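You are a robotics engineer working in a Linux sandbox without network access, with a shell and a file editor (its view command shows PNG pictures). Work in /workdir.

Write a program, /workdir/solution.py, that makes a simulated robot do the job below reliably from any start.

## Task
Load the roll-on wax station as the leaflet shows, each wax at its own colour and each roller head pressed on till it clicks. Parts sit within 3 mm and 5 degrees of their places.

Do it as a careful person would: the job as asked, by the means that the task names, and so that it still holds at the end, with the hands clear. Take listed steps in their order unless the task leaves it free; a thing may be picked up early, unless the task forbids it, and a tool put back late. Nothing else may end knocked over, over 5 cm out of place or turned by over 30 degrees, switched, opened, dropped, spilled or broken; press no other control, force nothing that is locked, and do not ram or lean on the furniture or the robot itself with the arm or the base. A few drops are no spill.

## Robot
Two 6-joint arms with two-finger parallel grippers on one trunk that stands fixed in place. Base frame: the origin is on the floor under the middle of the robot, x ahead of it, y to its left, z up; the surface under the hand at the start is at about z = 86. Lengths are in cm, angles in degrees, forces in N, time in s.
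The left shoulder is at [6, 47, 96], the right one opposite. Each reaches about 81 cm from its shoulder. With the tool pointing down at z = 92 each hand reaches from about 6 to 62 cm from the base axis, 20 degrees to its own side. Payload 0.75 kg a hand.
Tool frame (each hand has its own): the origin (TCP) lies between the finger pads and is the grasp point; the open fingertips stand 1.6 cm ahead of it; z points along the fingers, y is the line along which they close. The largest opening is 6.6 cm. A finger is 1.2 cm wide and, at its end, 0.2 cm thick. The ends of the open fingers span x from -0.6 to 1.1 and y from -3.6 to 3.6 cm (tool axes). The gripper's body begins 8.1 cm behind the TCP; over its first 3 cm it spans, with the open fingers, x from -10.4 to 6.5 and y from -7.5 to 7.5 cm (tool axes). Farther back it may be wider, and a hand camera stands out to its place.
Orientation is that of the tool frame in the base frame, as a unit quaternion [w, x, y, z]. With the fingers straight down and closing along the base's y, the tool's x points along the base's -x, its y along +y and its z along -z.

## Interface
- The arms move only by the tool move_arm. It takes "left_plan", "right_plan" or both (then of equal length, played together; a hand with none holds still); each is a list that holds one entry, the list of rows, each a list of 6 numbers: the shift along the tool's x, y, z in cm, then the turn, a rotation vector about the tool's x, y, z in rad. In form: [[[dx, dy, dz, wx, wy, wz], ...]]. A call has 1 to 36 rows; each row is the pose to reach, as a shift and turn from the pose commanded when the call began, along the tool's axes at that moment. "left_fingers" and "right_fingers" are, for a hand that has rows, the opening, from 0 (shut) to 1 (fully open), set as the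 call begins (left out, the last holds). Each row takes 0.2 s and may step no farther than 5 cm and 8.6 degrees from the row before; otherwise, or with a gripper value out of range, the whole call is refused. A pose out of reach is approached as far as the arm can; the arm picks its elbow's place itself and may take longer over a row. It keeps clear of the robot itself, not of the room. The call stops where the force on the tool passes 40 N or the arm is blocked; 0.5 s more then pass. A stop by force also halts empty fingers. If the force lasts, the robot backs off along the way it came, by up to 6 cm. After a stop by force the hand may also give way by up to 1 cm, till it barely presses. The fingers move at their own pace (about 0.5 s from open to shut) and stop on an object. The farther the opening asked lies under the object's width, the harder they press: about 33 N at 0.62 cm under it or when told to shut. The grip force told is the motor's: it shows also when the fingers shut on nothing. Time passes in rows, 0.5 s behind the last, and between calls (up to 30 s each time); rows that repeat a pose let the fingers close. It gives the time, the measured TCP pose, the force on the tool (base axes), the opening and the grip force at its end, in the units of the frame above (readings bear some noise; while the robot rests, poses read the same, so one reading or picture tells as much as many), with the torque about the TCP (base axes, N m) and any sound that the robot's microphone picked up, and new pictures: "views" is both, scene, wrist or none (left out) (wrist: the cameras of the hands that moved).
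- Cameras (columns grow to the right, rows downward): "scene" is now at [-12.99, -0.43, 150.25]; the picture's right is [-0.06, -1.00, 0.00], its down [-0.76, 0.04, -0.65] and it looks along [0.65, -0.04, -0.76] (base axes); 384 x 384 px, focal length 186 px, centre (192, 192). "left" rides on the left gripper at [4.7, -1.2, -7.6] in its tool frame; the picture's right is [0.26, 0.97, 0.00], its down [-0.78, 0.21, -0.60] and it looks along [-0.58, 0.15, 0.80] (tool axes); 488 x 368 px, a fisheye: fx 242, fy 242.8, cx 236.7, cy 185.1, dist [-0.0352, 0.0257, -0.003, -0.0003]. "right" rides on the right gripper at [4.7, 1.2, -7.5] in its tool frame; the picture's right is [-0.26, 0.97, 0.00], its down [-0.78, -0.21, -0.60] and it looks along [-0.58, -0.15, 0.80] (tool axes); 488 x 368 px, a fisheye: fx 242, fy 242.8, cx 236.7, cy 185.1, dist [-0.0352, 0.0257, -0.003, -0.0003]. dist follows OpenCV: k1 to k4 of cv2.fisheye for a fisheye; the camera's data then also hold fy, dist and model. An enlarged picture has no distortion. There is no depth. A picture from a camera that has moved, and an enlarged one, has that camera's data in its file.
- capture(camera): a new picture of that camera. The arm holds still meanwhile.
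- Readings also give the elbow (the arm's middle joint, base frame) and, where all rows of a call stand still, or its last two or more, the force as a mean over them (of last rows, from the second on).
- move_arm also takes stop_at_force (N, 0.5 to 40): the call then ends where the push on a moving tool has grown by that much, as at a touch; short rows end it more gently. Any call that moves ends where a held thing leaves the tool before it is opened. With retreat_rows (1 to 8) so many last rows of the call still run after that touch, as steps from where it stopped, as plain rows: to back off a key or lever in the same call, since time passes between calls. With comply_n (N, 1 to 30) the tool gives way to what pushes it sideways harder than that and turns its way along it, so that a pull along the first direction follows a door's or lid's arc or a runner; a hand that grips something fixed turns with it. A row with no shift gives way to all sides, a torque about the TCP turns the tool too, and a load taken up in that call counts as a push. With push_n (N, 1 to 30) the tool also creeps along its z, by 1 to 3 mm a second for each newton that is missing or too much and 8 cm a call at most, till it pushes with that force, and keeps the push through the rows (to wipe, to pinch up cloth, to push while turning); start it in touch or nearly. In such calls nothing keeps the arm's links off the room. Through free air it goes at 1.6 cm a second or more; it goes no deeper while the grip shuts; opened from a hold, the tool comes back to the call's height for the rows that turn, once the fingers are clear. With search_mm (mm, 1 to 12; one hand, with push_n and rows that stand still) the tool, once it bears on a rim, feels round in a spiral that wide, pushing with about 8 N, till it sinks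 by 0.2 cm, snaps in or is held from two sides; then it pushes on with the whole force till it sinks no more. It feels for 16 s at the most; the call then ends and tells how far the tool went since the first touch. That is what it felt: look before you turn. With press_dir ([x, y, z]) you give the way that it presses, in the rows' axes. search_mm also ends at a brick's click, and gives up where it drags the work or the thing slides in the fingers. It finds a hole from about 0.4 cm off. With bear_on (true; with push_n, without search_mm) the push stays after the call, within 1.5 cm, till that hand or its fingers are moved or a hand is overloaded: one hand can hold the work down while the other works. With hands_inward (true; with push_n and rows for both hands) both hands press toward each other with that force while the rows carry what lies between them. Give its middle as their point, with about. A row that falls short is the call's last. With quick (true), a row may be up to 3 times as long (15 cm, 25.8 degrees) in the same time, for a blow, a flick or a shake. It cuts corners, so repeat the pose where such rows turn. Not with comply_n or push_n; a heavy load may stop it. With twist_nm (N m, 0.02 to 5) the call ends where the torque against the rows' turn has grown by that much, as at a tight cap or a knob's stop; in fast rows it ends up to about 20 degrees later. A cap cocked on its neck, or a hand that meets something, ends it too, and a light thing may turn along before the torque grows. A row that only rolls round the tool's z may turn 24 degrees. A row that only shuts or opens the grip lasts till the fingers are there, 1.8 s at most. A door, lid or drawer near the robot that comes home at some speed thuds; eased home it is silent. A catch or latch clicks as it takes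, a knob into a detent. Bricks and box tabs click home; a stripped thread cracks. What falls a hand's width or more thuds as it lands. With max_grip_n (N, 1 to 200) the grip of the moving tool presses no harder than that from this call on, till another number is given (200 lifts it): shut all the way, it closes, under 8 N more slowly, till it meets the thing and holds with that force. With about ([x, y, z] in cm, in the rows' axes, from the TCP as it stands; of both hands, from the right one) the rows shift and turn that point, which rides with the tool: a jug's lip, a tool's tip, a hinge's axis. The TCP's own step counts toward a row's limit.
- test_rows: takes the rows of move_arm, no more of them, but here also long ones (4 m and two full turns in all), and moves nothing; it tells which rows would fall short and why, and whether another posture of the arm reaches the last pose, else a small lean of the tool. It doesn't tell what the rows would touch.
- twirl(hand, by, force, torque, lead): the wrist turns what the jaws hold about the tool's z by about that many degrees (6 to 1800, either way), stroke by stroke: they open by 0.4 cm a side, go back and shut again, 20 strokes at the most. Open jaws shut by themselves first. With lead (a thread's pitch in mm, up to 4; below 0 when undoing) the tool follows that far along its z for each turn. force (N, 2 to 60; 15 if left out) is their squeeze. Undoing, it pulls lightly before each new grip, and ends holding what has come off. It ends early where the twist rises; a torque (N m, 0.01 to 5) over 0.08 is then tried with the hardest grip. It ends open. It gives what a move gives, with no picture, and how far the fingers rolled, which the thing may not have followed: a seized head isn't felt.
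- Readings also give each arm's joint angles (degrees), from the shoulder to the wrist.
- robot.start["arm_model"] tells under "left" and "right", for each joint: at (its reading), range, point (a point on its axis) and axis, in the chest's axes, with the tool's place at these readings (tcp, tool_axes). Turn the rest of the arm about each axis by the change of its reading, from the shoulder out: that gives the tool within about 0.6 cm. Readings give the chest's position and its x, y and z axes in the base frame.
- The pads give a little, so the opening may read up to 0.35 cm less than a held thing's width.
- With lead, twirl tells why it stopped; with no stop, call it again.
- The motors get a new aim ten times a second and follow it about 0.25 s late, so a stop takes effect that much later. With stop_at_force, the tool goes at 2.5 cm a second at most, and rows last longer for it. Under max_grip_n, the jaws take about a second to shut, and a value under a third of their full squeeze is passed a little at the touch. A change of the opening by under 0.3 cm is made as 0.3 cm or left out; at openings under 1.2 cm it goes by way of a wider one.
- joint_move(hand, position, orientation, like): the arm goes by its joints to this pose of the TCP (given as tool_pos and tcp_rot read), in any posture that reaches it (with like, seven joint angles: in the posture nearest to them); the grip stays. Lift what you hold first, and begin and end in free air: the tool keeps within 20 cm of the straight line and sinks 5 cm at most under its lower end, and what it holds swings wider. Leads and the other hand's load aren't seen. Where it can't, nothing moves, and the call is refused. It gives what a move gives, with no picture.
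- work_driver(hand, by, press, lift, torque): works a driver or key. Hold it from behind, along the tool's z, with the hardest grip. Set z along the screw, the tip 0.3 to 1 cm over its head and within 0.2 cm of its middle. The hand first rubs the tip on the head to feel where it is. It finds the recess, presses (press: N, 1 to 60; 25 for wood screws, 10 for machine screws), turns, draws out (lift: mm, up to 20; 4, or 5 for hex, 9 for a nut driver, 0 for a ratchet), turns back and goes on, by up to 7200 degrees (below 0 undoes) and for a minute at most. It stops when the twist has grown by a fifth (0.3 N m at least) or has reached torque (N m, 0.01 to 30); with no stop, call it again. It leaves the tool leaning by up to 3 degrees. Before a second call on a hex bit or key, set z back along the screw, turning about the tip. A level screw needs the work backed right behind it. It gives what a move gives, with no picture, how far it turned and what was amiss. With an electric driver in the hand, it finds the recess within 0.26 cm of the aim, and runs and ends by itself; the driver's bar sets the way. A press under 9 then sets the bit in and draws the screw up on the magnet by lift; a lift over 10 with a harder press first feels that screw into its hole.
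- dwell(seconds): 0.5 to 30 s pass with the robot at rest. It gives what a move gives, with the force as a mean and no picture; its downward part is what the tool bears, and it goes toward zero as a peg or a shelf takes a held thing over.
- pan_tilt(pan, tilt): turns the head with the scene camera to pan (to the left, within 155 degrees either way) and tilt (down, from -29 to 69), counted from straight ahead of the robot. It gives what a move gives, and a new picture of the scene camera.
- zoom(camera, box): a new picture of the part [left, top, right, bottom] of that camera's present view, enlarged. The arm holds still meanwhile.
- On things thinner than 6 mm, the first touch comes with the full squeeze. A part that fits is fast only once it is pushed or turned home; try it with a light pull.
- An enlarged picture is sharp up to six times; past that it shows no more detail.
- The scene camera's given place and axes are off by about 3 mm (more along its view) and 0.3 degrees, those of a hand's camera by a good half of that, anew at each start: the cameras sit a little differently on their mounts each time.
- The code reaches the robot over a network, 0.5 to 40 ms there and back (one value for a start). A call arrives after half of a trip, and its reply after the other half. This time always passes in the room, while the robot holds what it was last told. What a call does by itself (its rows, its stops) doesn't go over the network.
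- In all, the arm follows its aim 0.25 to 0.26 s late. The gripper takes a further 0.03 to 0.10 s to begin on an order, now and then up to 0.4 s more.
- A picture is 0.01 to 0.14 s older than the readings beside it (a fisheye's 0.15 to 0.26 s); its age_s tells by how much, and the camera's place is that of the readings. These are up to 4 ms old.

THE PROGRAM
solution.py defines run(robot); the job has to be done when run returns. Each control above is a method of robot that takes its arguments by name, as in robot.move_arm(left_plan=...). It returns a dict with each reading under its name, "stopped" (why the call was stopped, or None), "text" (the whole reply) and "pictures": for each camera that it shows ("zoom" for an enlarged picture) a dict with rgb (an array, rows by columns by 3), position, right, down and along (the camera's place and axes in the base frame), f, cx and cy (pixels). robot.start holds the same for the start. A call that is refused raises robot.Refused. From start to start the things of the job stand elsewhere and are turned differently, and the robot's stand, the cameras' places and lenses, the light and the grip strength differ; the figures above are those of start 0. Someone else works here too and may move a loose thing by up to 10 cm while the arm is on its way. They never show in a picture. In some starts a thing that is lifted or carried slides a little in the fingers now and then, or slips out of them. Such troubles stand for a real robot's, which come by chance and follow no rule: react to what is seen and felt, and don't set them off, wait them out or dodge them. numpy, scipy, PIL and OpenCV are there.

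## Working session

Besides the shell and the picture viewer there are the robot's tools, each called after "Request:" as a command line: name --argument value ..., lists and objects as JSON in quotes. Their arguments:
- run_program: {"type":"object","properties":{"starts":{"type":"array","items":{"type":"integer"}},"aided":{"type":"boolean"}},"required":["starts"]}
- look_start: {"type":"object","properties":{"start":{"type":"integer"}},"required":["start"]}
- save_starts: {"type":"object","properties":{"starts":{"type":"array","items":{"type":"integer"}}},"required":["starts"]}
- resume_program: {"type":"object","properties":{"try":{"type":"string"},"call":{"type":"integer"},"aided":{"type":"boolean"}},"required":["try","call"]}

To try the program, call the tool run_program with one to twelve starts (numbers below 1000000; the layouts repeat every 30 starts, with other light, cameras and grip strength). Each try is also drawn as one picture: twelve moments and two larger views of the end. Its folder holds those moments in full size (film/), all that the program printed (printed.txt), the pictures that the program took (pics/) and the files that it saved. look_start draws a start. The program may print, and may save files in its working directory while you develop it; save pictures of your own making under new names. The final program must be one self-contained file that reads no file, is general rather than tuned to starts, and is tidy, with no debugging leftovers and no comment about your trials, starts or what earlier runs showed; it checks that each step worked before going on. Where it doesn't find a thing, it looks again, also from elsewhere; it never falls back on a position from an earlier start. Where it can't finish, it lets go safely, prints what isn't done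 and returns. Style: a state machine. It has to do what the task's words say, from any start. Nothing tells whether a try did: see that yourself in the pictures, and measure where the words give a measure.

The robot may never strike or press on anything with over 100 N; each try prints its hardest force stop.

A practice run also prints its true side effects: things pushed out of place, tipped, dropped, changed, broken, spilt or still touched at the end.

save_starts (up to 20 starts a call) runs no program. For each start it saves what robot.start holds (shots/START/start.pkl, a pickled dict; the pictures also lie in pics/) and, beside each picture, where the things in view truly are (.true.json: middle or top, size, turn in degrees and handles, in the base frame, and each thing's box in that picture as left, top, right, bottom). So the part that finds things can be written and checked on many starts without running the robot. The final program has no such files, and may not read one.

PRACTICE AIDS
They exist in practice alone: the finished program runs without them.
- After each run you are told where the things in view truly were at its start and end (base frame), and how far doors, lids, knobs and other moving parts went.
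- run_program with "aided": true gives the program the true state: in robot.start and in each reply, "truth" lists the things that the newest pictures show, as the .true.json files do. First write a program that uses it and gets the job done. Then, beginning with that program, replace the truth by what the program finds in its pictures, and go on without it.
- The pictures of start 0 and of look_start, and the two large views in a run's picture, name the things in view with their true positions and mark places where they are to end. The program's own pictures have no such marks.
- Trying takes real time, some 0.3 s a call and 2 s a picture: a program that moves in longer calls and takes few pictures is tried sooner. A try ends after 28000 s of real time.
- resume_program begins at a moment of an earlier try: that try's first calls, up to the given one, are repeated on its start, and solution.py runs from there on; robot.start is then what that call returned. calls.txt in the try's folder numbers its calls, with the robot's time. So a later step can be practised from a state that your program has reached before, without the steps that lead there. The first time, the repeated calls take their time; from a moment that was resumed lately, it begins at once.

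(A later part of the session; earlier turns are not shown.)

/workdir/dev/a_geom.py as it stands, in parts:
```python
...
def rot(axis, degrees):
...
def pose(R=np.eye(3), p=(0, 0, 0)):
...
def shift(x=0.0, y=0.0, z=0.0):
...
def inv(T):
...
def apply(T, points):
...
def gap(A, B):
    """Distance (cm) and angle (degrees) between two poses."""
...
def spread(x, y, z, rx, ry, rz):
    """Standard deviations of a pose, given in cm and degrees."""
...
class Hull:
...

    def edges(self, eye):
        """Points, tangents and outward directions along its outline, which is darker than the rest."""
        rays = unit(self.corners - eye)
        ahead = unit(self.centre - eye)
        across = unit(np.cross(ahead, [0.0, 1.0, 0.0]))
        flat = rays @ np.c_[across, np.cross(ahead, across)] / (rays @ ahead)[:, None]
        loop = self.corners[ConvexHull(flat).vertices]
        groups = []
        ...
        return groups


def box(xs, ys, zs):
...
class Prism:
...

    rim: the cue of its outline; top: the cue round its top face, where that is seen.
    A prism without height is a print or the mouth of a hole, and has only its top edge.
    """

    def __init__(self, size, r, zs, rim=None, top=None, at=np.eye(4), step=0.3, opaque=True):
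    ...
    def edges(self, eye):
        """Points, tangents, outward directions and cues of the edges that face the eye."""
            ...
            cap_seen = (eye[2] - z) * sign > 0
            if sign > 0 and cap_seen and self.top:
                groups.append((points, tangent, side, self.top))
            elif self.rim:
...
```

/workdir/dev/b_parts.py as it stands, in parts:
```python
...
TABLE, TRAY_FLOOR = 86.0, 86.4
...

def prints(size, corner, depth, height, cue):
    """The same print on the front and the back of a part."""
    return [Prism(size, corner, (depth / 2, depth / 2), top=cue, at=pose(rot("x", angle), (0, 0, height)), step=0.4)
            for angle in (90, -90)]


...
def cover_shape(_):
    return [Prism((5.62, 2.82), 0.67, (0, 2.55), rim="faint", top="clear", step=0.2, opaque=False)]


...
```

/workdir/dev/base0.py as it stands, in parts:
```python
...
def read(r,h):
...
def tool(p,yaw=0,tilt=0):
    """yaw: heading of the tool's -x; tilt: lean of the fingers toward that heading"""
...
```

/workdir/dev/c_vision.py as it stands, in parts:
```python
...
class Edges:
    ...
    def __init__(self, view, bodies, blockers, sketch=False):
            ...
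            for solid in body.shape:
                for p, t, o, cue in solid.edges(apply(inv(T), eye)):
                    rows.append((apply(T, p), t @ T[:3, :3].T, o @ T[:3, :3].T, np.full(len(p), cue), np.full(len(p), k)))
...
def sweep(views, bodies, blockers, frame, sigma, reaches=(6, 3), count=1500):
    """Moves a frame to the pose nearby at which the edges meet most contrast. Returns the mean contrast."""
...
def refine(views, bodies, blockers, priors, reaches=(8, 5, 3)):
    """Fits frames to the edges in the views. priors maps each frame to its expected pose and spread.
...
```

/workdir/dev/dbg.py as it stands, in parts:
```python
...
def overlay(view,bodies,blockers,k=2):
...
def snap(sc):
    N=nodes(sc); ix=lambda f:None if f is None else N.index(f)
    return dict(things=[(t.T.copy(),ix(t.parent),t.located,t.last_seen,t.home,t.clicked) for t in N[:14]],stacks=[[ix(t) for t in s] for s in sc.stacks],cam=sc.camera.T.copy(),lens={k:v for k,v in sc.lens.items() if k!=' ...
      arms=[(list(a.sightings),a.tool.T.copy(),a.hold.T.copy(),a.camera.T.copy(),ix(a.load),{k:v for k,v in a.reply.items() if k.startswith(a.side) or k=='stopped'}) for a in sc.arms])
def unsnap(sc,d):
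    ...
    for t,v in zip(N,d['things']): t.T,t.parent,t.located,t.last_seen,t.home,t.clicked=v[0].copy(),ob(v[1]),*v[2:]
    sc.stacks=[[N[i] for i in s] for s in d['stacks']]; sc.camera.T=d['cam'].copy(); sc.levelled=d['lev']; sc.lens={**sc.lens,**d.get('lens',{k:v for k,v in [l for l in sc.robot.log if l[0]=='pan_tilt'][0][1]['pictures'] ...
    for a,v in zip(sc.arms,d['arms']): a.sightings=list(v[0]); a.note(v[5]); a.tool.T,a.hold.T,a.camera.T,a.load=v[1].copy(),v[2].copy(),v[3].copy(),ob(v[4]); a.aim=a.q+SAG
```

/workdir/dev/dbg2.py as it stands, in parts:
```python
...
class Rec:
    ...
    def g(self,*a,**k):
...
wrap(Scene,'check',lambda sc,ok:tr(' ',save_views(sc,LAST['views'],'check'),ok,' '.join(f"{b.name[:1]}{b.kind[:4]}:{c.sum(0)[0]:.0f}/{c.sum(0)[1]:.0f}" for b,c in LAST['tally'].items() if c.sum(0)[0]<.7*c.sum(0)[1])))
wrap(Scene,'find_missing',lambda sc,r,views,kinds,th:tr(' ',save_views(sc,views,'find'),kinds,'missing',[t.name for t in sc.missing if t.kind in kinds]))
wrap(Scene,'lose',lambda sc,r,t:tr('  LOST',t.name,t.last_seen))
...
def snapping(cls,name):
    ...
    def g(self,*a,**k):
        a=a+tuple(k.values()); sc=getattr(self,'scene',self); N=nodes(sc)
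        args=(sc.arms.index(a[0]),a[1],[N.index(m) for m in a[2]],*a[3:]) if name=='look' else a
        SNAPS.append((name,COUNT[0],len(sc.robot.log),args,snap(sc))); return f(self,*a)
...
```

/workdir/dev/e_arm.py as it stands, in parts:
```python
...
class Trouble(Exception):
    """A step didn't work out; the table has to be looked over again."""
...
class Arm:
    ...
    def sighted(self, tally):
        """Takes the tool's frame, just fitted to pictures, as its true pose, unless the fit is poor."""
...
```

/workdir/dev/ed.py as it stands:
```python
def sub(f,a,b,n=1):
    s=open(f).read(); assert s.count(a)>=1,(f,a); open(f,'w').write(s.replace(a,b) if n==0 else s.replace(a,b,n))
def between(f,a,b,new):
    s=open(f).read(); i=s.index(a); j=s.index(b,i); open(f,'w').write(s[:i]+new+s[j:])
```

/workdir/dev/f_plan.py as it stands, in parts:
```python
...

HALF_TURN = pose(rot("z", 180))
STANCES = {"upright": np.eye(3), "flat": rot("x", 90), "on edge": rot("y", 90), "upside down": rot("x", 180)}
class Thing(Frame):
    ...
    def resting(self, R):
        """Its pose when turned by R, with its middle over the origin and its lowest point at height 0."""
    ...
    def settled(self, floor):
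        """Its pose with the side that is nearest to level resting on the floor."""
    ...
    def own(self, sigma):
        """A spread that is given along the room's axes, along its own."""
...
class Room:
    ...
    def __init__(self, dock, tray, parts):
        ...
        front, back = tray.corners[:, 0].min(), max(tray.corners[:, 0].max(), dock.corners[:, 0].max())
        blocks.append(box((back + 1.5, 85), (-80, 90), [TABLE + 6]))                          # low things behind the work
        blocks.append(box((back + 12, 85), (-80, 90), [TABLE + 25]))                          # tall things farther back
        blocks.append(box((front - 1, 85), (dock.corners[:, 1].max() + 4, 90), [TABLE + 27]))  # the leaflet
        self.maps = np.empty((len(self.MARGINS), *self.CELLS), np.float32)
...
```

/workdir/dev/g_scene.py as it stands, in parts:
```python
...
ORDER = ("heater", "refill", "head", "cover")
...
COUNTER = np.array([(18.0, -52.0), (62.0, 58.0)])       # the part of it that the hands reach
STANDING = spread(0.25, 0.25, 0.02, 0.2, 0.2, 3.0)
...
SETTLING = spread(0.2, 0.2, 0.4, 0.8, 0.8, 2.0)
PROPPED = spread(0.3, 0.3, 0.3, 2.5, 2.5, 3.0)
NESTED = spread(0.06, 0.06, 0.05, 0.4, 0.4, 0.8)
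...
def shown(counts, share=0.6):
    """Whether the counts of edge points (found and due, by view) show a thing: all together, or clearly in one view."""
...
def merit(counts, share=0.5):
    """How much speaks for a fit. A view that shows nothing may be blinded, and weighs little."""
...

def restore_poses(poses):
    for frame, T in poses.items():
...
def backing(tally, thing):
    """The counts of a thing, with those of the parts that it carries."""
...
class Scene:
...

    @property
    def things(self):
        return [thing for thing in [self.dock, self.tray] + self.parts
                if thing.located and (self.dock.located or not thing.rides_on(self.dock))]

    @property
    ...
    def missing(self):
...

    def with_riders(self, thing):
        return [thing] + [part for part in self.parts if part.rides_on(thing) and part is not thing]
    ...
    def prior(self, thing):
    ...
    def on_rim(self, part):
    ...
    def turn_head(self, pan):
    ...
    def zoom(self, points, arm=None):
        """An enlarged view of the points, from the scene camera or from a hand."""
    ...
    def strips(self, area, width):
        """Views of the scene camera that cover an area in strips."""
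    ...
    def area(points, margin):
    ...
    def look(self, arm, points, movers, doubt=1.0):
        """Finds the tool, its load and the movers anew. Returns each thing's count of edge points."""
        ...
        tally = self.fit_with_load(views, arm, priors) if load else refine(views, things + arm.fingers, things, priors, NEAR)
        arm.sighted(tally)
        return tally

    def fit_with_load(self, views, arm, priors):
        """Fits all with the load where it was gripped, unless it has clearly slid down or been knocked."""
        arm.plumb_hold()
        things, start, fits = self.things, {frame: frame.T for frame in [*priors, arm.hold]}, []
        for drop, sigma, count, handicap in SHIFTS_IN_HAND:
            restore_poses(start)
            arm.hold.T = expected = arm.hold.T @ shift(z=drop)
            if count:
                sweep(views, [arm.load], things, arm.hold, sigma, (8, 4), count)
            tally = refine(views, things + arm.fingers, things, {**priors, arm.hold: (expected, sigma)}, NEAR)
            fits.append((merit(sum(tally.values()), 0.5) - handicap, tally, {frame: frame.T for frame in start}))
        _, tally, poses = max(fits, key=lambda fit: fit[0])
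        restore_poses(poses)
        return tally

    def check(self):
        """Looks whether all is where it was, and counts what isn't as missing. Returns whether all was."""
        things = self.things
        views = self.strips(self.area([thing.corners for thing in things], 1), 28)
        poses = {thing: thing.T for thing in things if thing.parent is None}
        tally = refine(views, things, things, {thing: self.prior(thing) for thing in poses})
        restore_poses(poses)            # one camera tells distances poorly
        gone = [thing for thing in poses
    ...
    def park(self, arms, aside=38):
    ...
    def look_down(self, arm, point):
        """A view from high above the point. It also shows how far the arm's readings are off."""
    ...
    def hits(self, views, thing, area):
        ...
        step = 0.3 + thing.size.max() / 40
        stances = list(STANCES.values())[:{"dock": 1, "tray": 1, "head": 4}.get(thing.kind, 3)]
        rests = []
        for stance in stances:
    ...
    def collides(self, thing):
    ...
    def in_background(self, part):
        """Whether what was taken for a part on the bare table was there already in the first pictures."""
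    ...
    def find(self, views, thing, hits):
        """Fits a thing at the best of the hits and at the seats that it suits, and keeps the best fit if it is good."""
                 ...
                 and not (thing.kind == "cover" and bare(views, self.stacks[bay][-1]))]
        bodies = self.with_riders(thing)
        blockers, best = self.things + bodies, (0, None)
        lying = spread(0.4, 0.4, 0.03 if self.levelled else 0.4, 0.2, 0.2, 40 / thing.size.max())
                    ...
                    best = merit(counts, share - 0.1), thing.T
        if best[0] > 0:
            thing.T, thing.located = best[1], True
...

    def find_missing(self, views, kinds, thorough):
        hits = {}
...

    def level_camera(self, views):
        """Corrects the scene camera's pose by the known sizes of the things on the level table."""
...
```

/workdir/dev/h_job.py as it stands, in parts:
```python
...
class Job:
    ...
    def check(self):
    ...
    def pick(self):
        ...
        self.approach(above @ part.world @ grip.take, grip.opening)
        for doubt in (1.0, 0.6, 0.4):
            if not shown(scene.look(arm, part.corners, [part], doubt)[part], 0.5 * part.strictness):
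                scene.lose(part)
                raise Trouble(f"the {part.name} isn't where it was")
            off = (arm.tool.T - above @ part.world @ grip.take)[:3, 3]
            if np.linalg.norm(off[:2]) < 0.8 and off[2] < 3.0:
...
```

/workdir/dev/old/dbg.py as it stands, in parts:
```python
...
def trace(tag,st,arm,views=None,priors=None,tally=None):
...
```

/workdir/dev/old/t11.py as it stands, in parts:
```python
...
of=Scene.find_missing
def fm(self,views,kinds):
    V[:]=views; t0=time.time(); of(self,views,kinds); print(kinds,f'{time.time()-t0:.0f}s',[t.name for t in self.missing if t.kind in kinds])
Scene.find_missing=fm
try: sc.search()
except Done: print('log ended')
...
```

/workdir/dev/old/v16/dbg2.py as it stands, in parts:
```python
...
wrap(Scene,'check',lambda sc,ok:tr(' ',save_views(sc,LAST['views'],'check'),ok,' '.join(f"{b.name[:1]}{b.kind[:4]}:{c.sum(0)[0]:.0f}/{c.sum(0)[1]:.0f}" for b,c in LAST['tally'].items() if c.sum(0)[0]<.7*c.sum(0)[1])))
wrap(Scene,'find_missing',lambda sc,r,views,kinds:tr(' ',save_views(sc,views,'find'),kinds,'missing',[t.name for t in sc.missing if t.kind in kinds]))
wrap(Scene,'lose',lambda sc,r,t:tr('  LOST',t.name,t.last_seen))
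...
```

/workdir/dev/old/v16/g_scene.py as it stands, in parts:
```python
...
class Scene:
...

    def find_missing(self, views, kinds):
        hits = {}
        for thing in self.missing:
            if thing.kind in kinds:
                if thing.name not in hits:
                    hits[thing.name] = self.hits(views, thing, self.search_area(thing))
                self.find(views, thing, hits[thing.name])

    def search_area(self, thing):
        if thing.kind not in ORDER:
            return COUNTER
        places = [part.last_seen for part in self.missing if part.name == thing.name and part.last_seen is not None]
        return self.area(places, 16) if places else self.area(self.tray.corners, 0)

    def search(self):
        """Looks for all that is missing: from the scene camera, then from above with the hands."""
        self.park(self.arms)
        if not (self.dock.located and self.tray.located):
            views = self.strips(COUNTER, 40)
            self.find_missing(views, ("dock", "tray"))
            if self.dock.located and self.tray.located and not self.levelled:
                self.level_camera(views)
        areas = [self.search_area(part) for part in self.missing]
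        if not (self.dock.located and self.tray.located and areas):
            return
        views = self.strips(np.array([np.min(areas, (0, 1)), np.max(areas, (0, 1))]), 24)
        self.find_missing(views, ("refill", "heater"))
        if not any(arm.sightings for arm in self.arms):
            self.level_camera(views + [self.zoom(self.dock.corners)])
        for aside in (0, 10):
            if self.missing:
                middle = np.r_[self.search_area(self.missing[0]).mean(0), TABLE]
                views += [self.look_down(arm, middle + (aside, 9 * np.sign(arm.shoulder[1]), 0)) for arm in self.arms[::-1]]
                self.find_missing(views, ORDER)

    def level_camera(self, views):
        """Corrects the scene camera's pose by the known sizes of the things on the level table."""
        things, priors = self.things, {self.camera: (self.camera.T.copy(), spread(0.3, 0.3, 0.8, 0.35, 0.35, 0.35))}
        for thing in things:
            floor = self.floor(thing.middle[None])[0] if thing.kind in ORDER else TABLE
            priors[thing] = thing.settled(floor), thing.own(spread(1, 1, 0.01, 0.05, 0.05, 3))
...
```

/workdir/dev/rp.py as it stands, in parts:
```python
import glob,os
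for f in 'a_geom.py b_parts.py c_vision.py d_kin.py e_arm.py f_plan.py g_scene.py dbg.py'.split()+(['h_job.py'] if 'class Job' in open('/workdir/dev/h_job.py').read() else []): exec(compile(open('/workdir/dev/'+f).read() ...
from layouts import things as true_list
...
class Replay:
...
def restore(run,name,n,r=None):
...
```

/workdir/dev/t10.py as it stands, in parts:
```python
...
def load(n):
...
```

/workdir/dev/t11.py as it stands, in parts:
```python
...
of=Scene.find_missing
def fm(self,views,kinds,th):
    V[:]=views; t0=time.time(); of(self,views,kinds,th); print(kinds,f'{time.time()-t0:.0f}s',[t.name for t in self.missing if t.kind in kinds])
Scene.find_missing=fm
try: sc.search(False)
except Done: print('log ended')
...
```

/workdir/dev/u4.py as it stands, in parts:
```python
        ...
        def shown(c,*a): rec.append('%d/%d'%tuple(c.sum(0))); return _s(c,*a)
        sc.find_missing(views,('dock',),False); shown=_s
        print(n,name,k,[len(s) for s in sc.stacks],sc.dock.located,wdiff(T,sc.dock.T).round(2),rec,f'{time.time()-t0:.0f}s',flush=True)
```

```bash
cd /workdir/dev; python3 - <<'E'
from ed import *
sub('a_geom.py','''    def edges(self, eye):
        """Points, tangents and outward directions along its outline''','''    def edges(self, eye, _):
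        """Points, tangents and outward directions along its outline''')
sub('a_geom.py','''    def edges(self, eye):
        """Points, tangents, outward directions and cues of the edges that face the eye."""
        eye = apply(inv(self.at), eye)
''','''    def edges(self, eye, up):
        """Points, tangents, outward directions and cues of the edges that face the eye."""
        eye = apply(inv(self.at), eye)
        top = None if self.top == "clear" and abs(up @ self.at[:3, 2]) < 0.7 else self.top
''')
sub('a_geom.py','''            if sign > 0 and cap_seen and self.top:
                groups.append((points, tangent, side, self.top))''','''            if sign > 0 and top and (cap_seen or not self.opaque):
                groups.append((points, tangent, side, top))''')
sub('a_geom.py','''    A prism without height is a print or the mouth of a hole, and has only its top edge.
''','''    A prism without height is a print or the mouth of a hole, and has only its top edge.
    A clear face shows only while it is level and catches the light.
''')
sub('c_vision.py','solid.edges(apply(inv(T), eye))','solid.edges(apply(inv(T), eye), T[2, :3])')
sub('b_parts.py','''def prints(size, corner, depth, height, cue):''','''def prints(size, corner, depth, height, cue, step=0.4):''')
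sub('b_parts.py','''(0, 0, height)), step=0.4)''','''(0, 0, height)), step=step)''')
sub('b_parts.py','''top="clear", step=0.2, opaque=False)]''','''top="clear", step=0.2, opaque=False),
            *prints((4.9, 2.55), 0.02, 2.82, 1.275, "clear", 0.2)]''')
E
cat > w2.py <<'E'
exec(open('rp.py').read())
def trial(run,k,show=False):
    sc,args=restore(run,'look',k,R[run]); arm,points,movers=args[:3]
    if not movers or movers[0].kind!='cover' or movers[0].parent or movers[0].raised: return
    V=[]; oz=sc.zoom
    sc.zoom=lambda *a:V.append(oz(*a)) or V[-1]
    part=movers[0]; t=sc.look(*args); s=f'{run} {k} '+'+'.join('%d/%d'%tuple(c) for c in t[part])+' |'
    T0=part.settled(TRAY_FLOOR); mid=part.middle; ims=[]
    for ang in (0,90,180):
        part.T=start=shift(*mid[:2],TRAY_FLOOR)@part.resting(T0[:3,:3]@rot('x',ang)); sg=part.own(spread(.4,.4,.03,.2,.2,7))
        sweep(V,[part],sc.things,part,sg,(4,2),400); c=refine(V,[part],sc.things,{part:(start,2*sg)},(5,4,3))[part]
        s+=f' {ang}: {merit(c):.0f} ({c.sum(0)[0]/c.sum(0)[1]:.2f})'; ims+=[cv2.resize(overlay(v,[part],sc.things,1),(384,384)) for v in V]
    print(s,flush=True); return ims
R={}; out=[]
for a in sys.argv[1:]:
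    run,lo,hi=a.split(':'); R[run]=r=Replay(run); r.snaps=pickle.load(open(r.dir+'/snaps.pkl','rb'))
    for s in r.snaps:
        if s[0]=='look' and int(lo)<=s[1]<=int(hi) and s[3][2] and s[3][2][0]>=11:
            ims=trial(run,s[1])
            if ims: out.append(np.hstack(ims))
cv2.imwrite('../v/a.png',cv2.resize(np.vstack(out[:4]),None,fx=.8,fy=.8))
E
OMP_NUM_THREADS=1 python3 w2.py 017_start15:125:200 016_start0:0:999 016_start7:0:999 016_start13:0:999
```

```text
017_start15 127 114/115+93/97 | 0: 100 (0.98) 90: 68 (0.73) 180: 67 (0.77)
017_start15 134 77/136+88/122 | 0: 36 (0.64) 90: 132 (0.90) 180: 13 (0.54)
017_start15 135 78/137+58/99 | 0: 28 (0.63) 90: 81 (0.77) 180: 56 (0.72)
017_start15 142 70/136+93/120 | 0: 26 (0.60) 90: 126 (0.89) 180: 12 (0.54)
017_start15 149 89/137+81/121 | 0: 36 (0.64) 90: 130 (0.90) 180: 19 (0.57)
017_start15 156 98/136+0/0 | 0: 38 (0.78) 90: 72 (0.90) 180: 18 (0.63)
017_start15 159 65/115+57/74 | 0: 63 (0.83) 90: 88 (0.83) 180: 20 (0.59)
017_start15 166 62/116+9/19 | 0: 27 (0.69) 90: 86 (0.93) 180: 17 (0.60)
017_start15 173 73/115+6/23 | 0: 31 (0.70) 90: 58 (0.78) 180: 22 (0.61)
017_start15 180 83/116+58/77 | 0: 47 (0.74) 90: 87 (0.84) 180: 44 (0.69)
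017_start15 187 120/136+9/39 | 0: 49 (0.78) 90: 76 (0.86) 180: 40 (0.69)
017_start15 190 93/115+81/105 | 0: 68 (0.81) 90: 60 (0.71) 180: 51 (0.71)
016_start0 125 93/128+133/135 | 0: 122 (0.97) 90: 65 (0.68) 180: 60 (0.71)
016_start0 128 127/128+37/47 | 0: 80 (0.96) 90: 57 (0.75) 180: 44 (0.75)
016_start0 131 109/116+103/106 | 0: 97 (0.94) 90: 66 (0.72) 180: 46 (0.68)
016_start0 132 115/116+5/14 | 0: 56 (0.92) 90: 30 (0.60) 180: 15 (0.59)
016_start0 139 113/115+99/128 | 0: 92 (0.88) 90: 65 (0.69) 180: -7 (0.47)
016_start0 142 98/115+87/103 | 0: 75 (0.84) 90: 11 (0.54) 180: 54 (0.70)
016_start0 145 126/136+124/128 | 0: 119 (0.95) 90: 47 (0.63) 180: 64 (0.72)
016_start0 146 101/116+22/34 | 0: 52 (0.79) 90: 60 (0.79) 180: 35 (0.68)
016_start0 153 130/136+119/125 | 0: 118 (0.95) 90: 36 (0.61) 180: 30 (0.62)
016_start0 156 102/115+87/103 | 0: 79 (0.86) 90: 18 (0.56) 180: 54 (0.70)
016_start0 159 130/136+91/96 | 0: 106 (0.96) 90: 54 (0.63) 180: 49 (0.71)
016_start7 150 116/116+117/128 | 0: 111 (0.95) 90: 28 (0.58) 180: 15 (0.55)
016_start7 153 99/116+83/86 | 0: 80 (0.90) 90: 40 (0.64) 180: 60 (0.73)
016_start7 156 116/116+111/114 | 0: 112 (0.99) 90: 34 (0.60) 180: 17 (0.56)
016_start7 163 112/116+120/131 | 0: 106 (0.93) 90: 18 (0.55) 180: 18 (0.56)
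016_start7 166 119/137+83/85 | 0: 80 (0.90) 90: 36 (0.62) 180: 58 (0.72)
016_start7 169 116/116+110/116 | 0: 110 (0.97) 90: 30 (0.59) 180: 21 (0.57)
016_start7 176 109/115+111/137 | 0: 96 (0.88) 90: 53 (0.65) 180: 15 (0.53)
016_start7 179 99/116+83/86 | 0: 80 (0.90) 90: 32 (0.61) 180: 58 (0.72)
016_start7 182 115/115+101/114 | 0: 102 (0.95) 90: 22 (0.57) 180: 24 (0.59)
016_start13 96 127/136+99/138 | 0: 89 (0.82) 90: 21 (0.56) 180: -28 (0.31)
016_start13 97 112/115+82/120 | 0: 90 (0.85) 90: 69 (0.72) 180: -25 (0.34)
016_start13 100 136/136+82/89 | 0: 106 (0.97) 90: 63 (0.72) 180: 44 (0.69)
016_start13 109 112/116+109/117 | 0: 106 (0.95) 90: 17 (0.55) 180: 47 (0.68)
016_start13 116 131/136+104/126 | 0: 105 (0.90) 90: 20 (0.56) 180: -26 (0.25)
016_start13 119 115/115+74/82 | 0: 92 (0.96) 90: 70 (0.74) 180: 51 (0.72)
016_start13 122 115/116+102/110 | 0: 108 (0.98) 90: 46 (0.65) 180: 58 (0.70)
016_start13 129 135/136+107/123 | 0: 116 (0.95) 90: 16 (0.55) 180: 54 (0.71)
016_start13 132 136/136+84/95 | 0: 104 (0.95) 90: 54 (0.68) 180: 44 (0.69)
016_start13 135 116/116+62/64 | 0: 88 (0.99) 90: 32 (0.64) 180: 62 (0.78)
```

View /workdir/v/a.png

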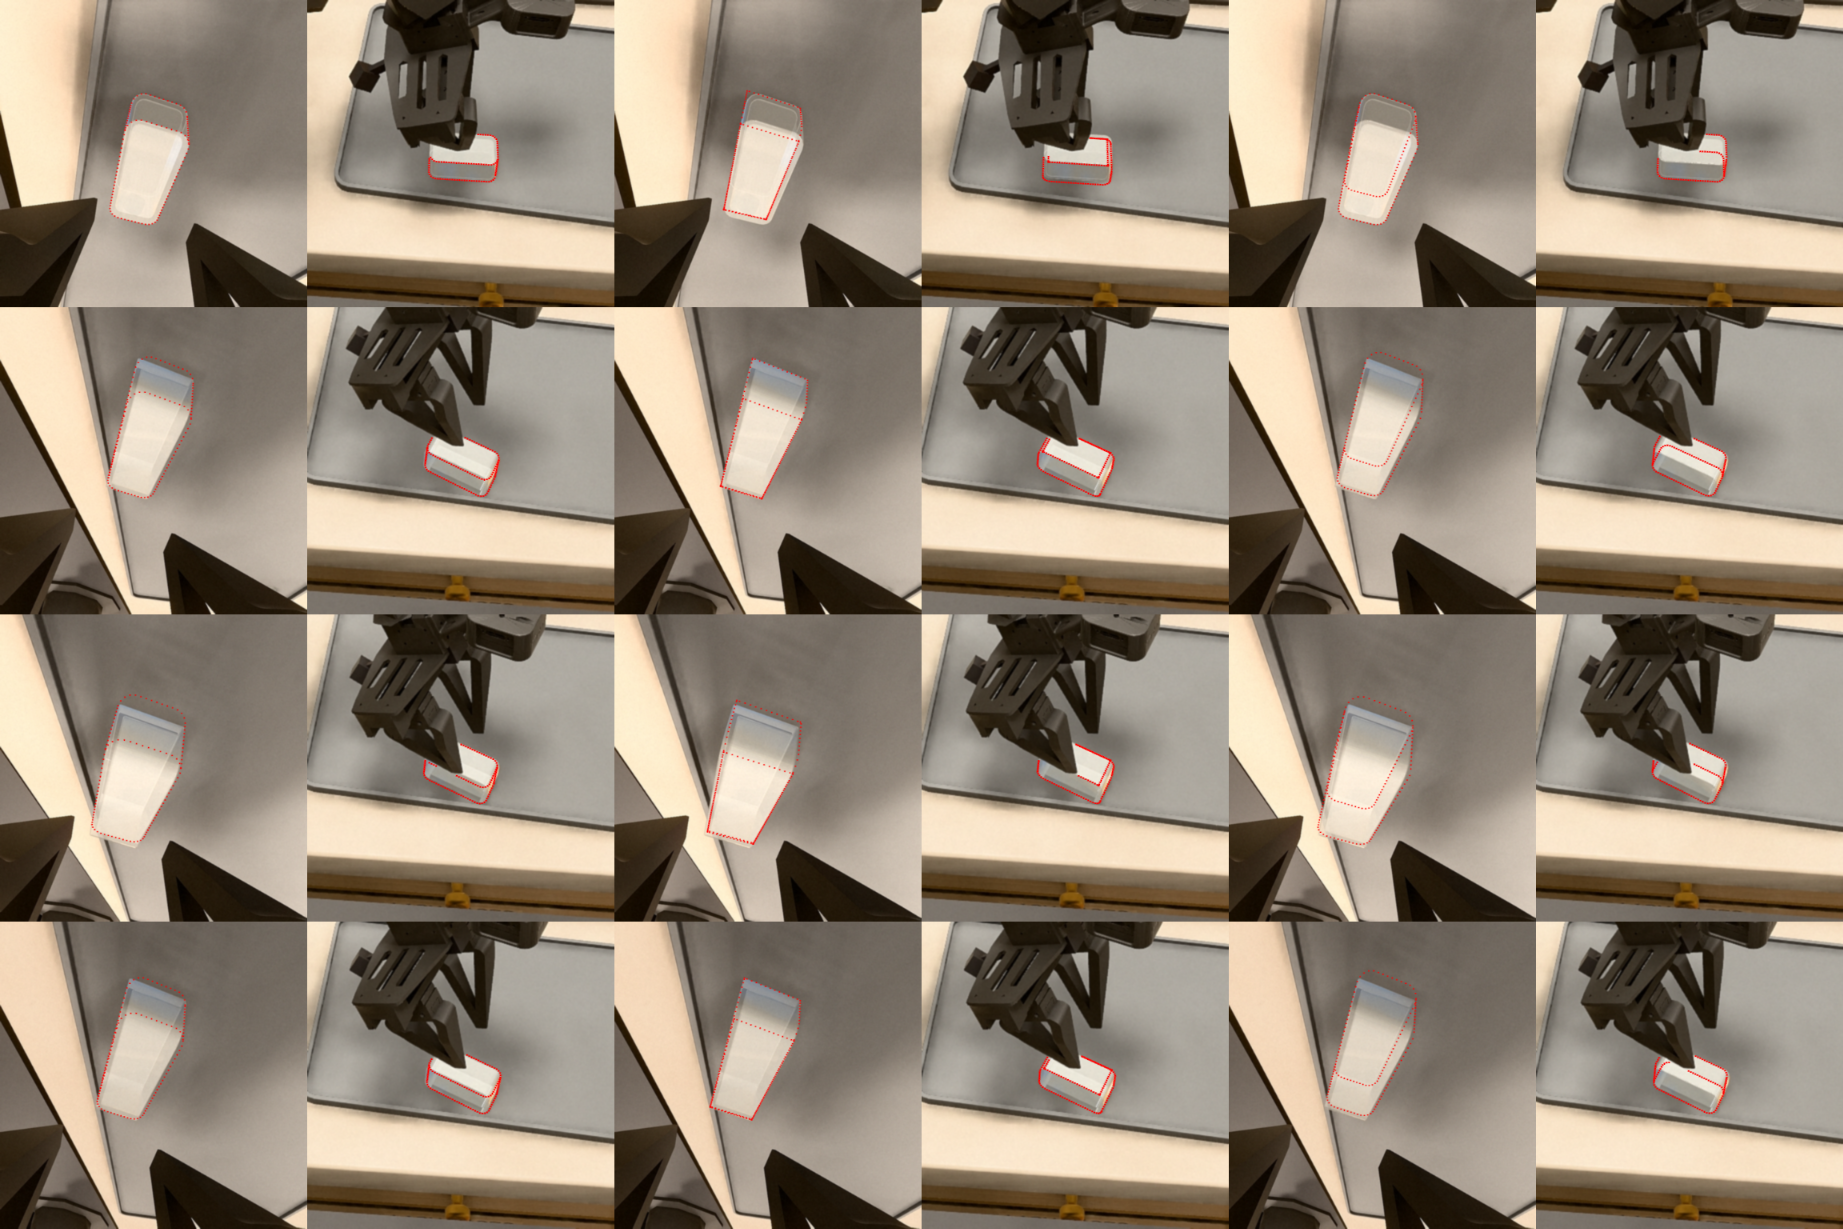

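```bash
cd /workdir/dev; python3 - <<'E'
from ed import *
sub('g_scene.py','''def restore_poses(poses):''','''def found_share(counts):
    found, due = counts.sum(0)
    return found / (due + 8)


def restore_poses(poses):''')
sub('g_scene.py','''        arm.sighted(tally)
        return tally
''','''        arm.sighted(tally)
        for part in set(movers) & set(self.loose):
            if part.kind == "cover" and not part.raised and found_share(tally[part]) < 0.78:
                tally[part] = self.tell_stance(views, part, tally[part])
        return tally

    def fit(self, views, thing, start, sigma):
        """Fits a thing, with what it carries, from a rough pose. Returns its counts."""
        thing.T, bodies = start, self.with_riders(thing)
        blockers = list({*self.things, *bodies})
        sweep(views, bodies, blockers, thing, sigma, (4, 2), 400)
        return backing(refine(views, bodies, blockers, {thing: (start, 2 * sigma)}, (5, 4, 3)), thing)

    def tell_stance(self, views, cover, counts):
        """A cover looks much the same on any side. Takes another stance if that fits clearly better."""
        floor = self.floor(cover.middle[None])[0]
        spot, R = shift(*cover.middle[:2], floor), cover.settled(floor)[:3, :3]
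        fits = [(found_share(counts) + 0.12, counts, cover.T)]
        for angle in (90, 180):
            cover.T = spot @ cover.resting(R @ rot("x", angle))
            counts = self.fit(views, cover, cover.T, cover.own(1.5 * STANDING))
            fits.append((found_share(counts), counts, cover.T))
        _, counts, cover.T = max(fits, key=lambda fit: fit[0])
        return counts
''')
between('g_scene.py','''        bodies = self.with_riders(thing)
        blockers, best''','''        if best[0] > 0:''','''        best = (0, None)
        lying = spread(0.4, 0.4, 0.03 if self.levelled else 0.4, 0.2, 0.2, 40 / thing.size.max())
        for k, thing.T in enumerate(tries + seats):
            propped = thing.kind in ORDER and self.on_rim(thing)
            sigma = NESTED if k >= len(tries) else thing.own(SETTLING if thing.raised else PROPPED if propped else lying)
            share = 0.45 if k >= len(tries) or thing.kind not in ORDER else 0.6       # these are partly hidden
            counts = self.fit(views, thing, thing.T, sigma)
            if merit(counts, share - 0.1) > best[0] and shown(counts, share) and not self.collides(thing):
                if thing.kind not in ORDER or not self.in_background(thing):
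                    best = merit(counts, share - 0.1), thing.T
''')
sub('g_scene.py','''        stances = list(STANCES.values())[:{"dock": 1, "tray": 1, "head": 4}.get(thing.kind, 3)]
''','''        count = {"dock": 1, "tray": 1, "head": 4, "cover": 4 if self.thorough else 1}.get(thing.kind, 3)
        stances = list(STANCES.values())[:count]
''')
sub('g_scene.py','''    def with_riders(self, thing):''','''    @property
    def thorough(self):
        return self.searches > 1

    def with_riders(self, thing):''')
between('g_scene.py','''    def find_missing(self''','''    def level_camera''','''    def find_missing(self, views, kinds):
        hits = {}
        for thing in self.missing:
            if thing.kind in kinds:
                if thing.name not in hits:
                    hits[thing.name] = self.hits(views, thing, COUNTER if self.thorough else self.likely_area(thing))
                self.find(views, thing, hits[thing.name])

    def likely_area(self, thing):
        places = [other.last_seen for other in self.missing if other.name == thing.name and other.last_seen is not None]
        if places and thing is not self.tray:
            return self.area(places, 16)
        return self.area(self.tray.corners, 0) if thing.kind in ORDER else COUNTER

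    def search(self):
        """Looks for all that is missing: from the scene camera, then from above with the hands.

        A second search is thorough: it covers the whole counter, with the head turned and the hands in other places.
        """
        self.searches += 1
        self.park(self.arms, 48 if self.thorough else 38)
        self.turn_head(12 if self.thorough else 4)
        if not self.bases_located:
            views = self.strips(COUNTER, 40)
            self.find_missing(views, ("dock", "tray"))
            if self.bases_located and not self.levelled:
                self.level_camera(views)
                self.first_views = views
        if not (self.bases_located and self.missing):
            return
        areas = [COUNTER if self.thorough else self.likely_area(part) for part in self.missing]
        views = self.strips(np.array([np.min(areas, (0, 1)), np.max(areas, (0, 1))]), 24)
        self.find_missing(views, ("refill", "heater"))
        if not any(arm.sightings for arm in self.arms):
            self.level_camera(views + [self.zoom(self.dock.corners)])
        for ahead, aside in ((-4, 24), (8, 20)) if self.thorough else ((0, 9), (10, 9)):
            if self.missing:
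                middle = np.r_[self.likely_area(self.missing[0]).mean(0), TABLE]
                views += [self.look_down(arm, middle + (ahead, aside * np.sign(arm.shoulder[1]), 0)) for arm in self.arms[::-1]]
                self.find_missing(views, ORDER)

''')
sub('h_job.py','''        for doubt in (1.0, 0.6, 0.4):
            if not shown''','''        planned = part.world
        for doubt in (1.0, 0.6, 0.4):
            if not shown''')
sub('h_job.py','''            off = (arm.tool.T - above''','''            if gap(planned, part.world)[1] > 30:
                raise Trouble(f"the {part.name} lies otherwise than it seemed")
            off = (arm.tool.T - above''')
sub('dbg2.py',"lambda sc,r,views,kinds,th:","lambda sc,r,views,kinds:")
sub('dbg2.py',"args=(sc.arms.index(a[0])","args=(sc.arms.index(a[0])")
sub('dbg.py',"lev=sc.levelled,","lev=sc.levelled,searches=sc.searches,")
sub('dbg.py',"sc.levelled=d['lev'];","sc.levelled=d['lev']; sc.searches=d.get('searches',0);")
sub('t11.py',"def fm(self,views,kinds,th):","def fm(self,views,kinds):"); sub('t11.py',"of(self,views,kinds,th)","of(self,views,kinds)"); sub('t11.py',"sc.search(False)","sc.search()")
sub('u4.py',"('dock',),False)","('dock',))")
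E
python3 - <<'E'
import sys; sys.path.insert(0,'/workdir')
from layouts import things
import numpy as np
for s in range(20):
    T=things(s); tray=[t for t in T if 'parts tray' in t['name']][0]; dock=[t for t in T if 'dock' in t['name']][0]
    back=max(tray['centre'][0]+tray['size'][1]/2,dock['centre'][0]+5.4)
    o=[]
    for t in T:
        if any(w in t['name'] for w in('parts tray','dock','cartridge','refill','roller head','dust')): continue
        R=np.radians(t['yaw']); hx=abs(np.cos(R))*t['size'][0]/2+abs(np.sin(R))*t['size'][1]/2
        d=t['centre'][0]-hx-back
        if d<14 and t['centre'][0]>tray['centre'][0] and -45<t['centre'][1]<dock['centre'][1]+17: o.append((round(d,1),t['name'][:14],round(t['centre'][2]+t['size'][2]/2-86,1)))
    if s<7: print(s,sorted(o)[:9])
E
```

```text
0 []
1 [(np.float64(2.5), 'practice pad', 2.2), (np.float64(3.8), 'open clay mask', 3.0)]
2 [(np.float64(3.5), 'practice pad', 2.2)]
3 [(np.float64(3.5), 'practice pad', 2.2)]
4 [(np.float64(4.5), 'practice pad', 2.2)]
5 [(np.float64(4.9), 'practice pad', 2.2), (np.float64(6.1), 'open clay mask', 3.0)]
6 [(np.float64(3.2), 'practice pad', 2.2), (np.float64(3.2), 'practice pad', 2.2)]
```

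```bash
cd /workdir/dev; python3 - <<'E'
from ed import *
sub('f_plan.py','''        blocks.append(box((back + 1.5, 85), (-80, 90), [TABLE + 6]))                          # low things behind the work
        blocks.append(box((back + 12, 85), (-80, 90), [TABLE + 25]))                          # tall things farther back
''','''        blocks += [box((back + behind, 85), (-80, 90), [TABLE + height]) for behind, height in CLUTTER]
''')
sub('f_plan.py','''HALF_TURN = pose''','''CLUTTER = ((1.5, 3.2), (6.0, 6.0), (12.0, 25.0))        # how far behind the work other things begin, and how tall
HALF_TURN = pose''')
E
cat > w3.py <<'E'
exec(open('rp.py').read())
# replay all checks of runs; report verdict changes and the margins
for run in sys.argv[1:]:
    r=Replay(run); r.snaps=pickle.load(open(r.dir+'/snaps.pkl','rb')); L=open(r.dir+'/trace.txt').read(); low=[]
    for s in [s for s in r.snaps if s[0]=='check'][::int(os.environ.get('STEP',1))]:
        sc,_=restore(None,'check',s[1],r); rec=[]; _b=belied
        def belied(c,sh=.55): rec.append(((c.sum(0)[0]+8)/max(1,c.sum(0)[1])/sh,'%d/%d'%tuple(c.sum(0)))); return _b(c,sh)
        m0=set(sc.missing); ok=sc.check(); belied=_b; was=f'check#{s[1]} True' in L
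        if not(ok and was): print(run,s[1],'was',was,'now',ok,[t.name for t in set(sc.missing)-m0],min(rec)[1],flush=True)
        elif rec: low.append((round(min(rec)[0],2),s[1],min(rec)[1]))
    print(run,'lowest margins',[(float(a),b,c) for a,b,c in sorted(low)[:3]],flush=True)
E
export OMP_NUM_THREADS=1; (python3 w3.py 017_start8 016_start12 016_start2 016_start9 > /tmp/w3a.txt 2>&1 &) ; python3 w3.py 016_start0 016_start4 016_start6 016_start7 016_start13 016_start14; sleep 5; cat /tmp/w3a.txt
```

```text
016_start0 lowest margins [(1.25, 33, '129/200'), (1.28, 19, '133/200'), (1.29, 15, '134/200')]
016_start4 lowest margins [(1.52, 10, '107/138'), (1.53, 56, '108/138'), (1.54, 14, '109/138')]
016_start6 lowest margins [(1.4, 29, '147/201'), (1.42, 25, '149/201'), (1.42, 30, '149/201')]
016_start7 117 was False now False ['rose head'] 12/139
016_start7 lowest margins [(1.4, 17, '146/200'), (1.41, 30, '147/200'), (1.43, 28, '149/200')]
016_start13 102 was False now False ['cover'] 4/175
016_start13 lowest margins [(1.42, 5, '99/137'), (1.46, 55, '103/138'), (1.46, 69, '103/138')]
016_start14 lowest margins [(1.38, 7, '62/92'), (1.41, 74, '99/138'), (1.43, 27, '62/89')]
017_start8 100 was False now True [] 81/85
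017_start8 103 was False now True [] 80/83
017_start8 106 was False now True [] 73/77
017_start8 109 was False now True [] 80/83
017_start8 112 was False now True [] 80/81
017_start8 115 was False now True [] 72/74
017_start8 118 was False now True [] 76/80
017_start8 121 was False now True [] 81/83
017_start8 124 was False now True [] 81/82
017_start8 127 was False now True [] 79/81
017_start8 130 was False now True [] 75/78
017_start8 133 was False now True [] 75/79
017_start8 136 was False now True [] 76/79
017_start8 139 was False now True [] 73/77
017_start8 142 was False now True [] 74/78
017_start8 145 was False now True [] 76/79
017_start8 148 was False now True [] 77/80
017_start8 151 was False now True [] 73/77
017_start8 154 was False now True [] 72/75
017_start8 157 was False now True [] 80/83
017_start8 160 was False now True [] 68/71
017_start8 163 was False now True [] 79/80
017_start8 166 was False now True [] 78/82
017_start8 lowest margins [(1.29, 67, '107/162'), (1.38, 77, '41/79'), (1.52, 15, '107/138')]
016_start12 40 was False now True [] 108/138
016_start12 lowest margins [(1.42, 35, '100/138'), (1.5, 39, '106/138'), (1.53, 26, '108/138')]
016_start2 lowest margins [(1.38, 31, '70/103'), (1.4, 18, '66/96'), (1.44, 15, '75/105')]
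016_start9 102 was False now False ['honey head'] 0/142
016_start9 lowest margins [(1.43, 41, '130/175'), (1.45, 14, '102/138'), (1.45, 18, '102/138')]
```

```bash
cd /workdir/dev; cat > w4.py <<'E'
exec(open('rp.py').read())
rng=np.random.default_rng(1); res=[]
for run in sys.argv[1:]:
    r=Replay(run); r.snaps=pickle.load(open(r.dir+'/snaps.pkl','rb'))
    for s in [s for s in r.snaps if s[0]=='check'][::4]:
        sc,_=restore(None,'check',s[1],r)
        if not sc.dock.located: continue
        views=sc.strips(sc.area([t.corners for t in sc.things],1),28); sc.strips=lambda *a:views; T=sc.dock.T
        for d,a in ((1.,rng.uniform(0,360)),(3,rng.uniform(0,360)),(rng.uniform(2,10),0),(8,rng.choice([0,180]))):
            sc.dock.T=T@shift(*(rot('z',a)@[d,0,0])); sc.dock.located=True; sc.check()
            if sc.dock.located: print(run,s[1],sum(map(len,sc.stacks))-3,'missed',round(d,1),round(a),flush=True)
            res.append(sc.dock.located)
print(sum(res),len(res))
E
export OMP_NUM_THREADS=1; (for r in 017_start3 017_start16 016_start4; do python3 t11.py $r | tail -3 | cut -c1-330; echo; done > /tmp/a.txt 2>&1;  python3 u4.py 016 0 12 >> /tmp/a.txt 2>&1 ) & python3 w4.py 016_start0 016_start7 016_start13; wait; cat /tmp/a.txt | cut -c1-250
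```

```text
016_start0 5 0 missed 1.0 184
016_start0 5 0 missed 3.2 0
016_start0 5 0 missed 8 180
016_start0 15 0 missed 1.0 112
016_start0 15 0 missed 8.6 0
016_start0 15 0 missed 8 180
016_start0 26 1 missed 1.0 147
016_start0 26 1 missed 2.2 0
016_start0 34 2 missed 1.0 194
016_start0 34 2 missed 8.3 0
016_start0 34 1 missed 8 180
016_start0 43 2 missed 1.0 109
016_start0 43 2 missed 8 0
016_start0 54 3 missed 1.0 73
016_start0 54 3 missed 8.0 0
016_start0 54 3 missed 8 0
016_start0 62 4 missed 1.0 101
016_start0 62 2 missed 8 180
016_start0 71 4 missed 1.0 261
016_start0 71 2 missed 8 180
016_start0 82 5 missed 1.0 58
016_start0 82 5 missed 8 0
016_start0 90 6 missed 1.0 224
016_start0 90 6 missed 8 0
016_start0 99 7 missed 1.0 330
016_start0 99 6 missed 8 180
016_start0 117 8 missed 1.0 213
016_start0 117 8 missed 3 94
016_start0 117 8 missed 8 180
016_start0 137 9 missed 1.0 295
016_start0 144 10 missed 3 69
016_start0 144 10 missed 2.7 0
016_start0 144 10 missed 8 0
016_start0 154 9 missed 1.0 308
016_start0 164 11 missed 1.0 99
016_start7 8 0 missed 1.0 259
016_start7 8 0 missed 8 0
016_start7 17 0 missed 1.0 230
016_start7 17 0 missed 8 0
016_start7 27 1 missed 1.0 54
016_start7 27 1 missed 3 174
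016_start7 35 2 missed 1.0 212
016_start7 35 1 missed 7.4 0
016_start7 35 1 missed 8 0
016_start7 43 2 missed 1.0 331
016_start7 43 2 missed 9.1 0
016_start7 43 2 missed 8 0
016_start7 53 3 missed 1.0 88
016_start7 53 2 missed 8 180
016_start7 61 3 missed 1.0 299
016_start7 61 3 missed 3 23
016_start7 61 3 missed 8.6 0
016_start7 70 4 missed 1.0 135
016_start7 70 3 missed 7.5 0
016_start7 70 2 missed 8 0
016_start7 80 5 missed 1.0 64
016_start7 80 3 missed 8 180
016_start7 87 5 missed 1.0 152
016_start7 96 6 missed 1.0 137
016_start7 96 5 missed 7.2 0
016_start7 96 4 missed 8 0
016_start7 105 6 missed 1.0 312
016_start7 105 5 missed 8.5 0
016_start7 105 4 missed 8 0
016_start7 117 7 missed 1.0 123
016_start7 128 7 missed 1.0 88
016_start7 136 8 missed 1.0 93
016_start7 144 8 missed 1.0 135
016_start7 154 9 missed 1.0 164
016_start7 162 10 missed 1.0 131
016_start7 170 10 missed 1.0 40
016_start7 180 11 missed 1.0 113
016_start13 5 0 missed 8.1 0
016_start13 5 0 missed 8 180
016_start13 14 1 missed 1.0 330
016_start13 24 2 missed 1.0 28
016_start13 24 1 missed 8 0
016_start13 32 3 missed 1.0 182
016_start13 32 3 missed 8 0
016_start13 41 4 missed 1.0 277
016_start13 41 3 missed 8 0
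016_start13 52 5 missed 1.0 145
016_start13 52 4 missed 8.8 0
016_start13 52 2 missed 8 180
016_start13 60 6 missed 1.0 45
016_start13 60 5 missed 8 180
016_start13 69 6 missed 1.0 83
016_start13 69 5 missed 8 0
016_start13 80 8 missed 1.0 351
016_start13 87 8 missed 1.0 111
016_start13 87 8 missed 3 142
016_start13 87 8 missed 9.5 0
016_start13 87 8 missed 8 180
016_start13 98 9 missed 1.0 72
016_start13 108 9 missed 1.0 231
016_start13 117 10 missed 1.0 181
016_start13 127 9 missed 1.0 103
016_start13 134 11 missed 1.0 75
016_start13 134 11 missed 3 326
99 212
('heater', 'refill', 'head', 'cover') 26s []
[.49 -.02 0] dock:0.27/0 tray:0.25/0 honeyrefi:0.11/1 roserefil:0.07/0 azulenere:0.04/0 heater:0.06/1 heater:0.09/1 heater:0.12/0 honeyhead:0.06/0 rosehead:0.15/1 azulenehe:0.09/1 cover:0.20/1 cover:0.19/1 cover:0.22/1
dock 37/38 71/80 | tray 74/76 60/63 46/80 17/61 | honey refill 191/192 81/86 102/161 35/53 | rose refill 154/201 124/206 | azulene refi 54/54 191/192 101/166 | heater 43/46 179/182 112/134 198/217 | heater 177/190 52/56 117/188 142/188 | heater 203/2

('heater', 'refill', 'head', 'cover') 19s []
[.12 -.29 -0] dock:0.05/1 tray:0.05/0 honeyrefi:0.07/0 roserefil:0.03/0 azulenere:0.04/1 heater:0.01/0 heater:0.04/0 heater:0.06/0 honeyhead:0.03/0 rosehead:0.02/0 azulenehe:0.04/0 cover:0.04/2 cover:0.07/1 cover:0.04/1
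dock 13/15 46/54 | tray 68/73 59/59 33/68 27/68 | honey refill 188/189 178/188 0/2 | rose refill 178/192 168/206 | azulene refi 150/201 105/109 148/198 | heater 206/212 77/79 207/228 167/198 | heater 67/69 188/195 182/201 199/207 | heater 162/173 120

Traceback (most recent call last):
  File "/workdir/dev/t11.py", line 7, in <module>
    try: sc.search()
         ~~~~~~~~~^^
  File "g_scene.py", line 386, in search
    self.park(self.arms, 48 if self.thorough else 38)
    ~~~~~~~~~^^^^^^^^^^^^^^^^^^^^^^^^^^^^^^^^^^^^^^^^
  File "g_scene.py", line 264, in park
    arm.rise(max(0.0, TABLE + (20 if arm.sightings else 29) - arm.lowest))
    ~~~~~~~~^^^^^^^^^^^^^^^^^^^^^^^^^^^^^^^^^^^^^^^^^^^^^^^^^^^^^^^^^^^^^^
  File "e_arm.py", line 203, in rise
    self.follow(lifted(self.shoulder, self.tool.T, self.cloud(), height * eased(height / 1.5)), rest=1)
    ~~~~~~~~~~~^^^^^^^^^^^^^^^^^^^^^^^^^^^^^^^^^^^^^^^^^^^^^^^^^^^^^^^^^^^^^^^^^^^^^^^^^^^^^^^^^^^^^^^^
  File "e_arm.py", line 132, in follow
    self.send(aims + aims[-1:] * rest, opening)
    ~~~~~~~~~^^^^^^^^^^^^^^^^^^^^^^^^^^^^^^^^^^
  File "e_arm.py", line 118, in send
    self.note(self.robot.move_arm(**{self.side + "_plan": [rows]}, **options))
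              ~~~~~~~~~~~~~~~~~~~^^^^^^^^^^^^^^^^^^^^^^^^^^^^^^^^^^^^^^^^^^^^
  File "<string>", line 26, in <lambda>
  File "<string>", line 15, in next
  File "<string>", line 25, in __getattr__
AttributeError

0 check 12 [1, 1, 1] True [-.05 -.01 .03 -.06 .48 .02] ['404/423'] 2s
0 check 40 [1, 2, 2] True [0 .02 -.02 .13 .19 .12] ['697/718'] 4s
0 check 68 [2, 2, 3] True [-.03 -.02 -.01 -.15 .31 -.07] ['1122/1182'] 5s
0 check 102 [3, 3, 4] True [-.06 -.01 .06 -.02 .25 -.14] ['1234/1365'] 7s
0 check 129 [4, 4, 4] True [-.11 -.02 .1 .15 .22 .19] ['1384/1566'] 9s
0 check 157 [4, 5, 5] True [-.02 0 0 .02 .24 -.06] ['1529/1920'] 11s
12 check 25 [2, 2, 1] True [-.08 -.04 .04 -.04 .27 -.06] ['610/714'] 5s
12 search 42 [3, 2, 2] True [-.15 -.01 .05 .19 .55 .07] ['722/1019'] 6s
12 search 43 [3, 2, 2] True [4.66 3.23 .1 1.11 -1.76 -.94] ['727/1018'] 5s
```

```bash
cd /workdir/dev; cat > w5.py <<'E'
exec(open('rp.py').read())
rng=np.random.default_rng(1); good=[]; bad=[]
def measure(sc,views):
    things=sc.things; poses={t:t.T for t in things if t.parent is None}
    tally=refine(views,things,things,{t:sc.prior(t) for t in poses}); restore_poses(poses); c=backing(tally,sc.dock).sum(0)
    return round((c[0]+8)/max(1,c[1]),2),int(c[1])
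for run in sys.argv[1:]:
    r=Replay(run); r.snaps=pickle.load(open(r.dir+'/snaps.pkl','rb'))
    for k,s in enumerate([s for s in r.snaps if s[0]=='check'][::2]):
        sc,_=restore(None,'check',s[1],r)
        if not sc.dock.located: continue
        views=sc.strips(sc.area([t.corners for t in sc.things],1),28); T=sc.dock.T
        good.append((*measure(sc,views),run[4:],s[1]))
        if k%3==0:
            for v in ([8*rng.choice([-1,1]),0,0],rot('z',rng.uniform(0,360))@[rng.uniform(2,10),0,0]):
                sc.dock.T=T@shift(*v); bad.append((abs(v[0])==8,measure(sc,views)[0]))
print([(float(g[0]),*g[1:]) for g in sorted(good)[:8]],np.median([g[0] for g in good]))
for w in(True,False): print(w,np.percentile([b[1] for b in bad if b[0]==w],[10,50,75,90,100]))
E
export OMP_NUM_THREADS=1; python3 w5.py 016_start0 016_start7 016_start13 016_start6 016_start14 > /tmp/a.txt & python3 w5.py 016_start2 016_start9 016_start4 017_start3 017_start16 017_start17; wait; cat /tmp/a.txt
```

```text
[(0.67, 1866, 'start17', 194), (0.7, 1362, 'start17', 160), (0.7, 1726, 'start17', 181), (0.7, 1804, 'start3', 147), (0.7, 1913, 'start2', 135), (0.7, 1924, 'start2', 138), (0.7, 1944, 'start3', 160), (0.7, 2060, 'start2', 148)] 0.87
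True [.33 .44 .54 .67 .98]
False [.12 .18 .24 .37 .71]
[(0.69, 1946, 'start14', 142), (0.69, 2088, 'start13', 140), (0.7, 1947, 'start13', 127), (0.71, 1981, 'start13', 130), (0.71, 2226, 'start7', 183), (0.72, 1838, 'start14', 132), (0.72, 2043, 'start6', 136), (0.72, 2043, 'start6', 139)] 0.89
True [.35 .45 .55 .62 1.27]
False [.12 .17 .31 .56 8]
```

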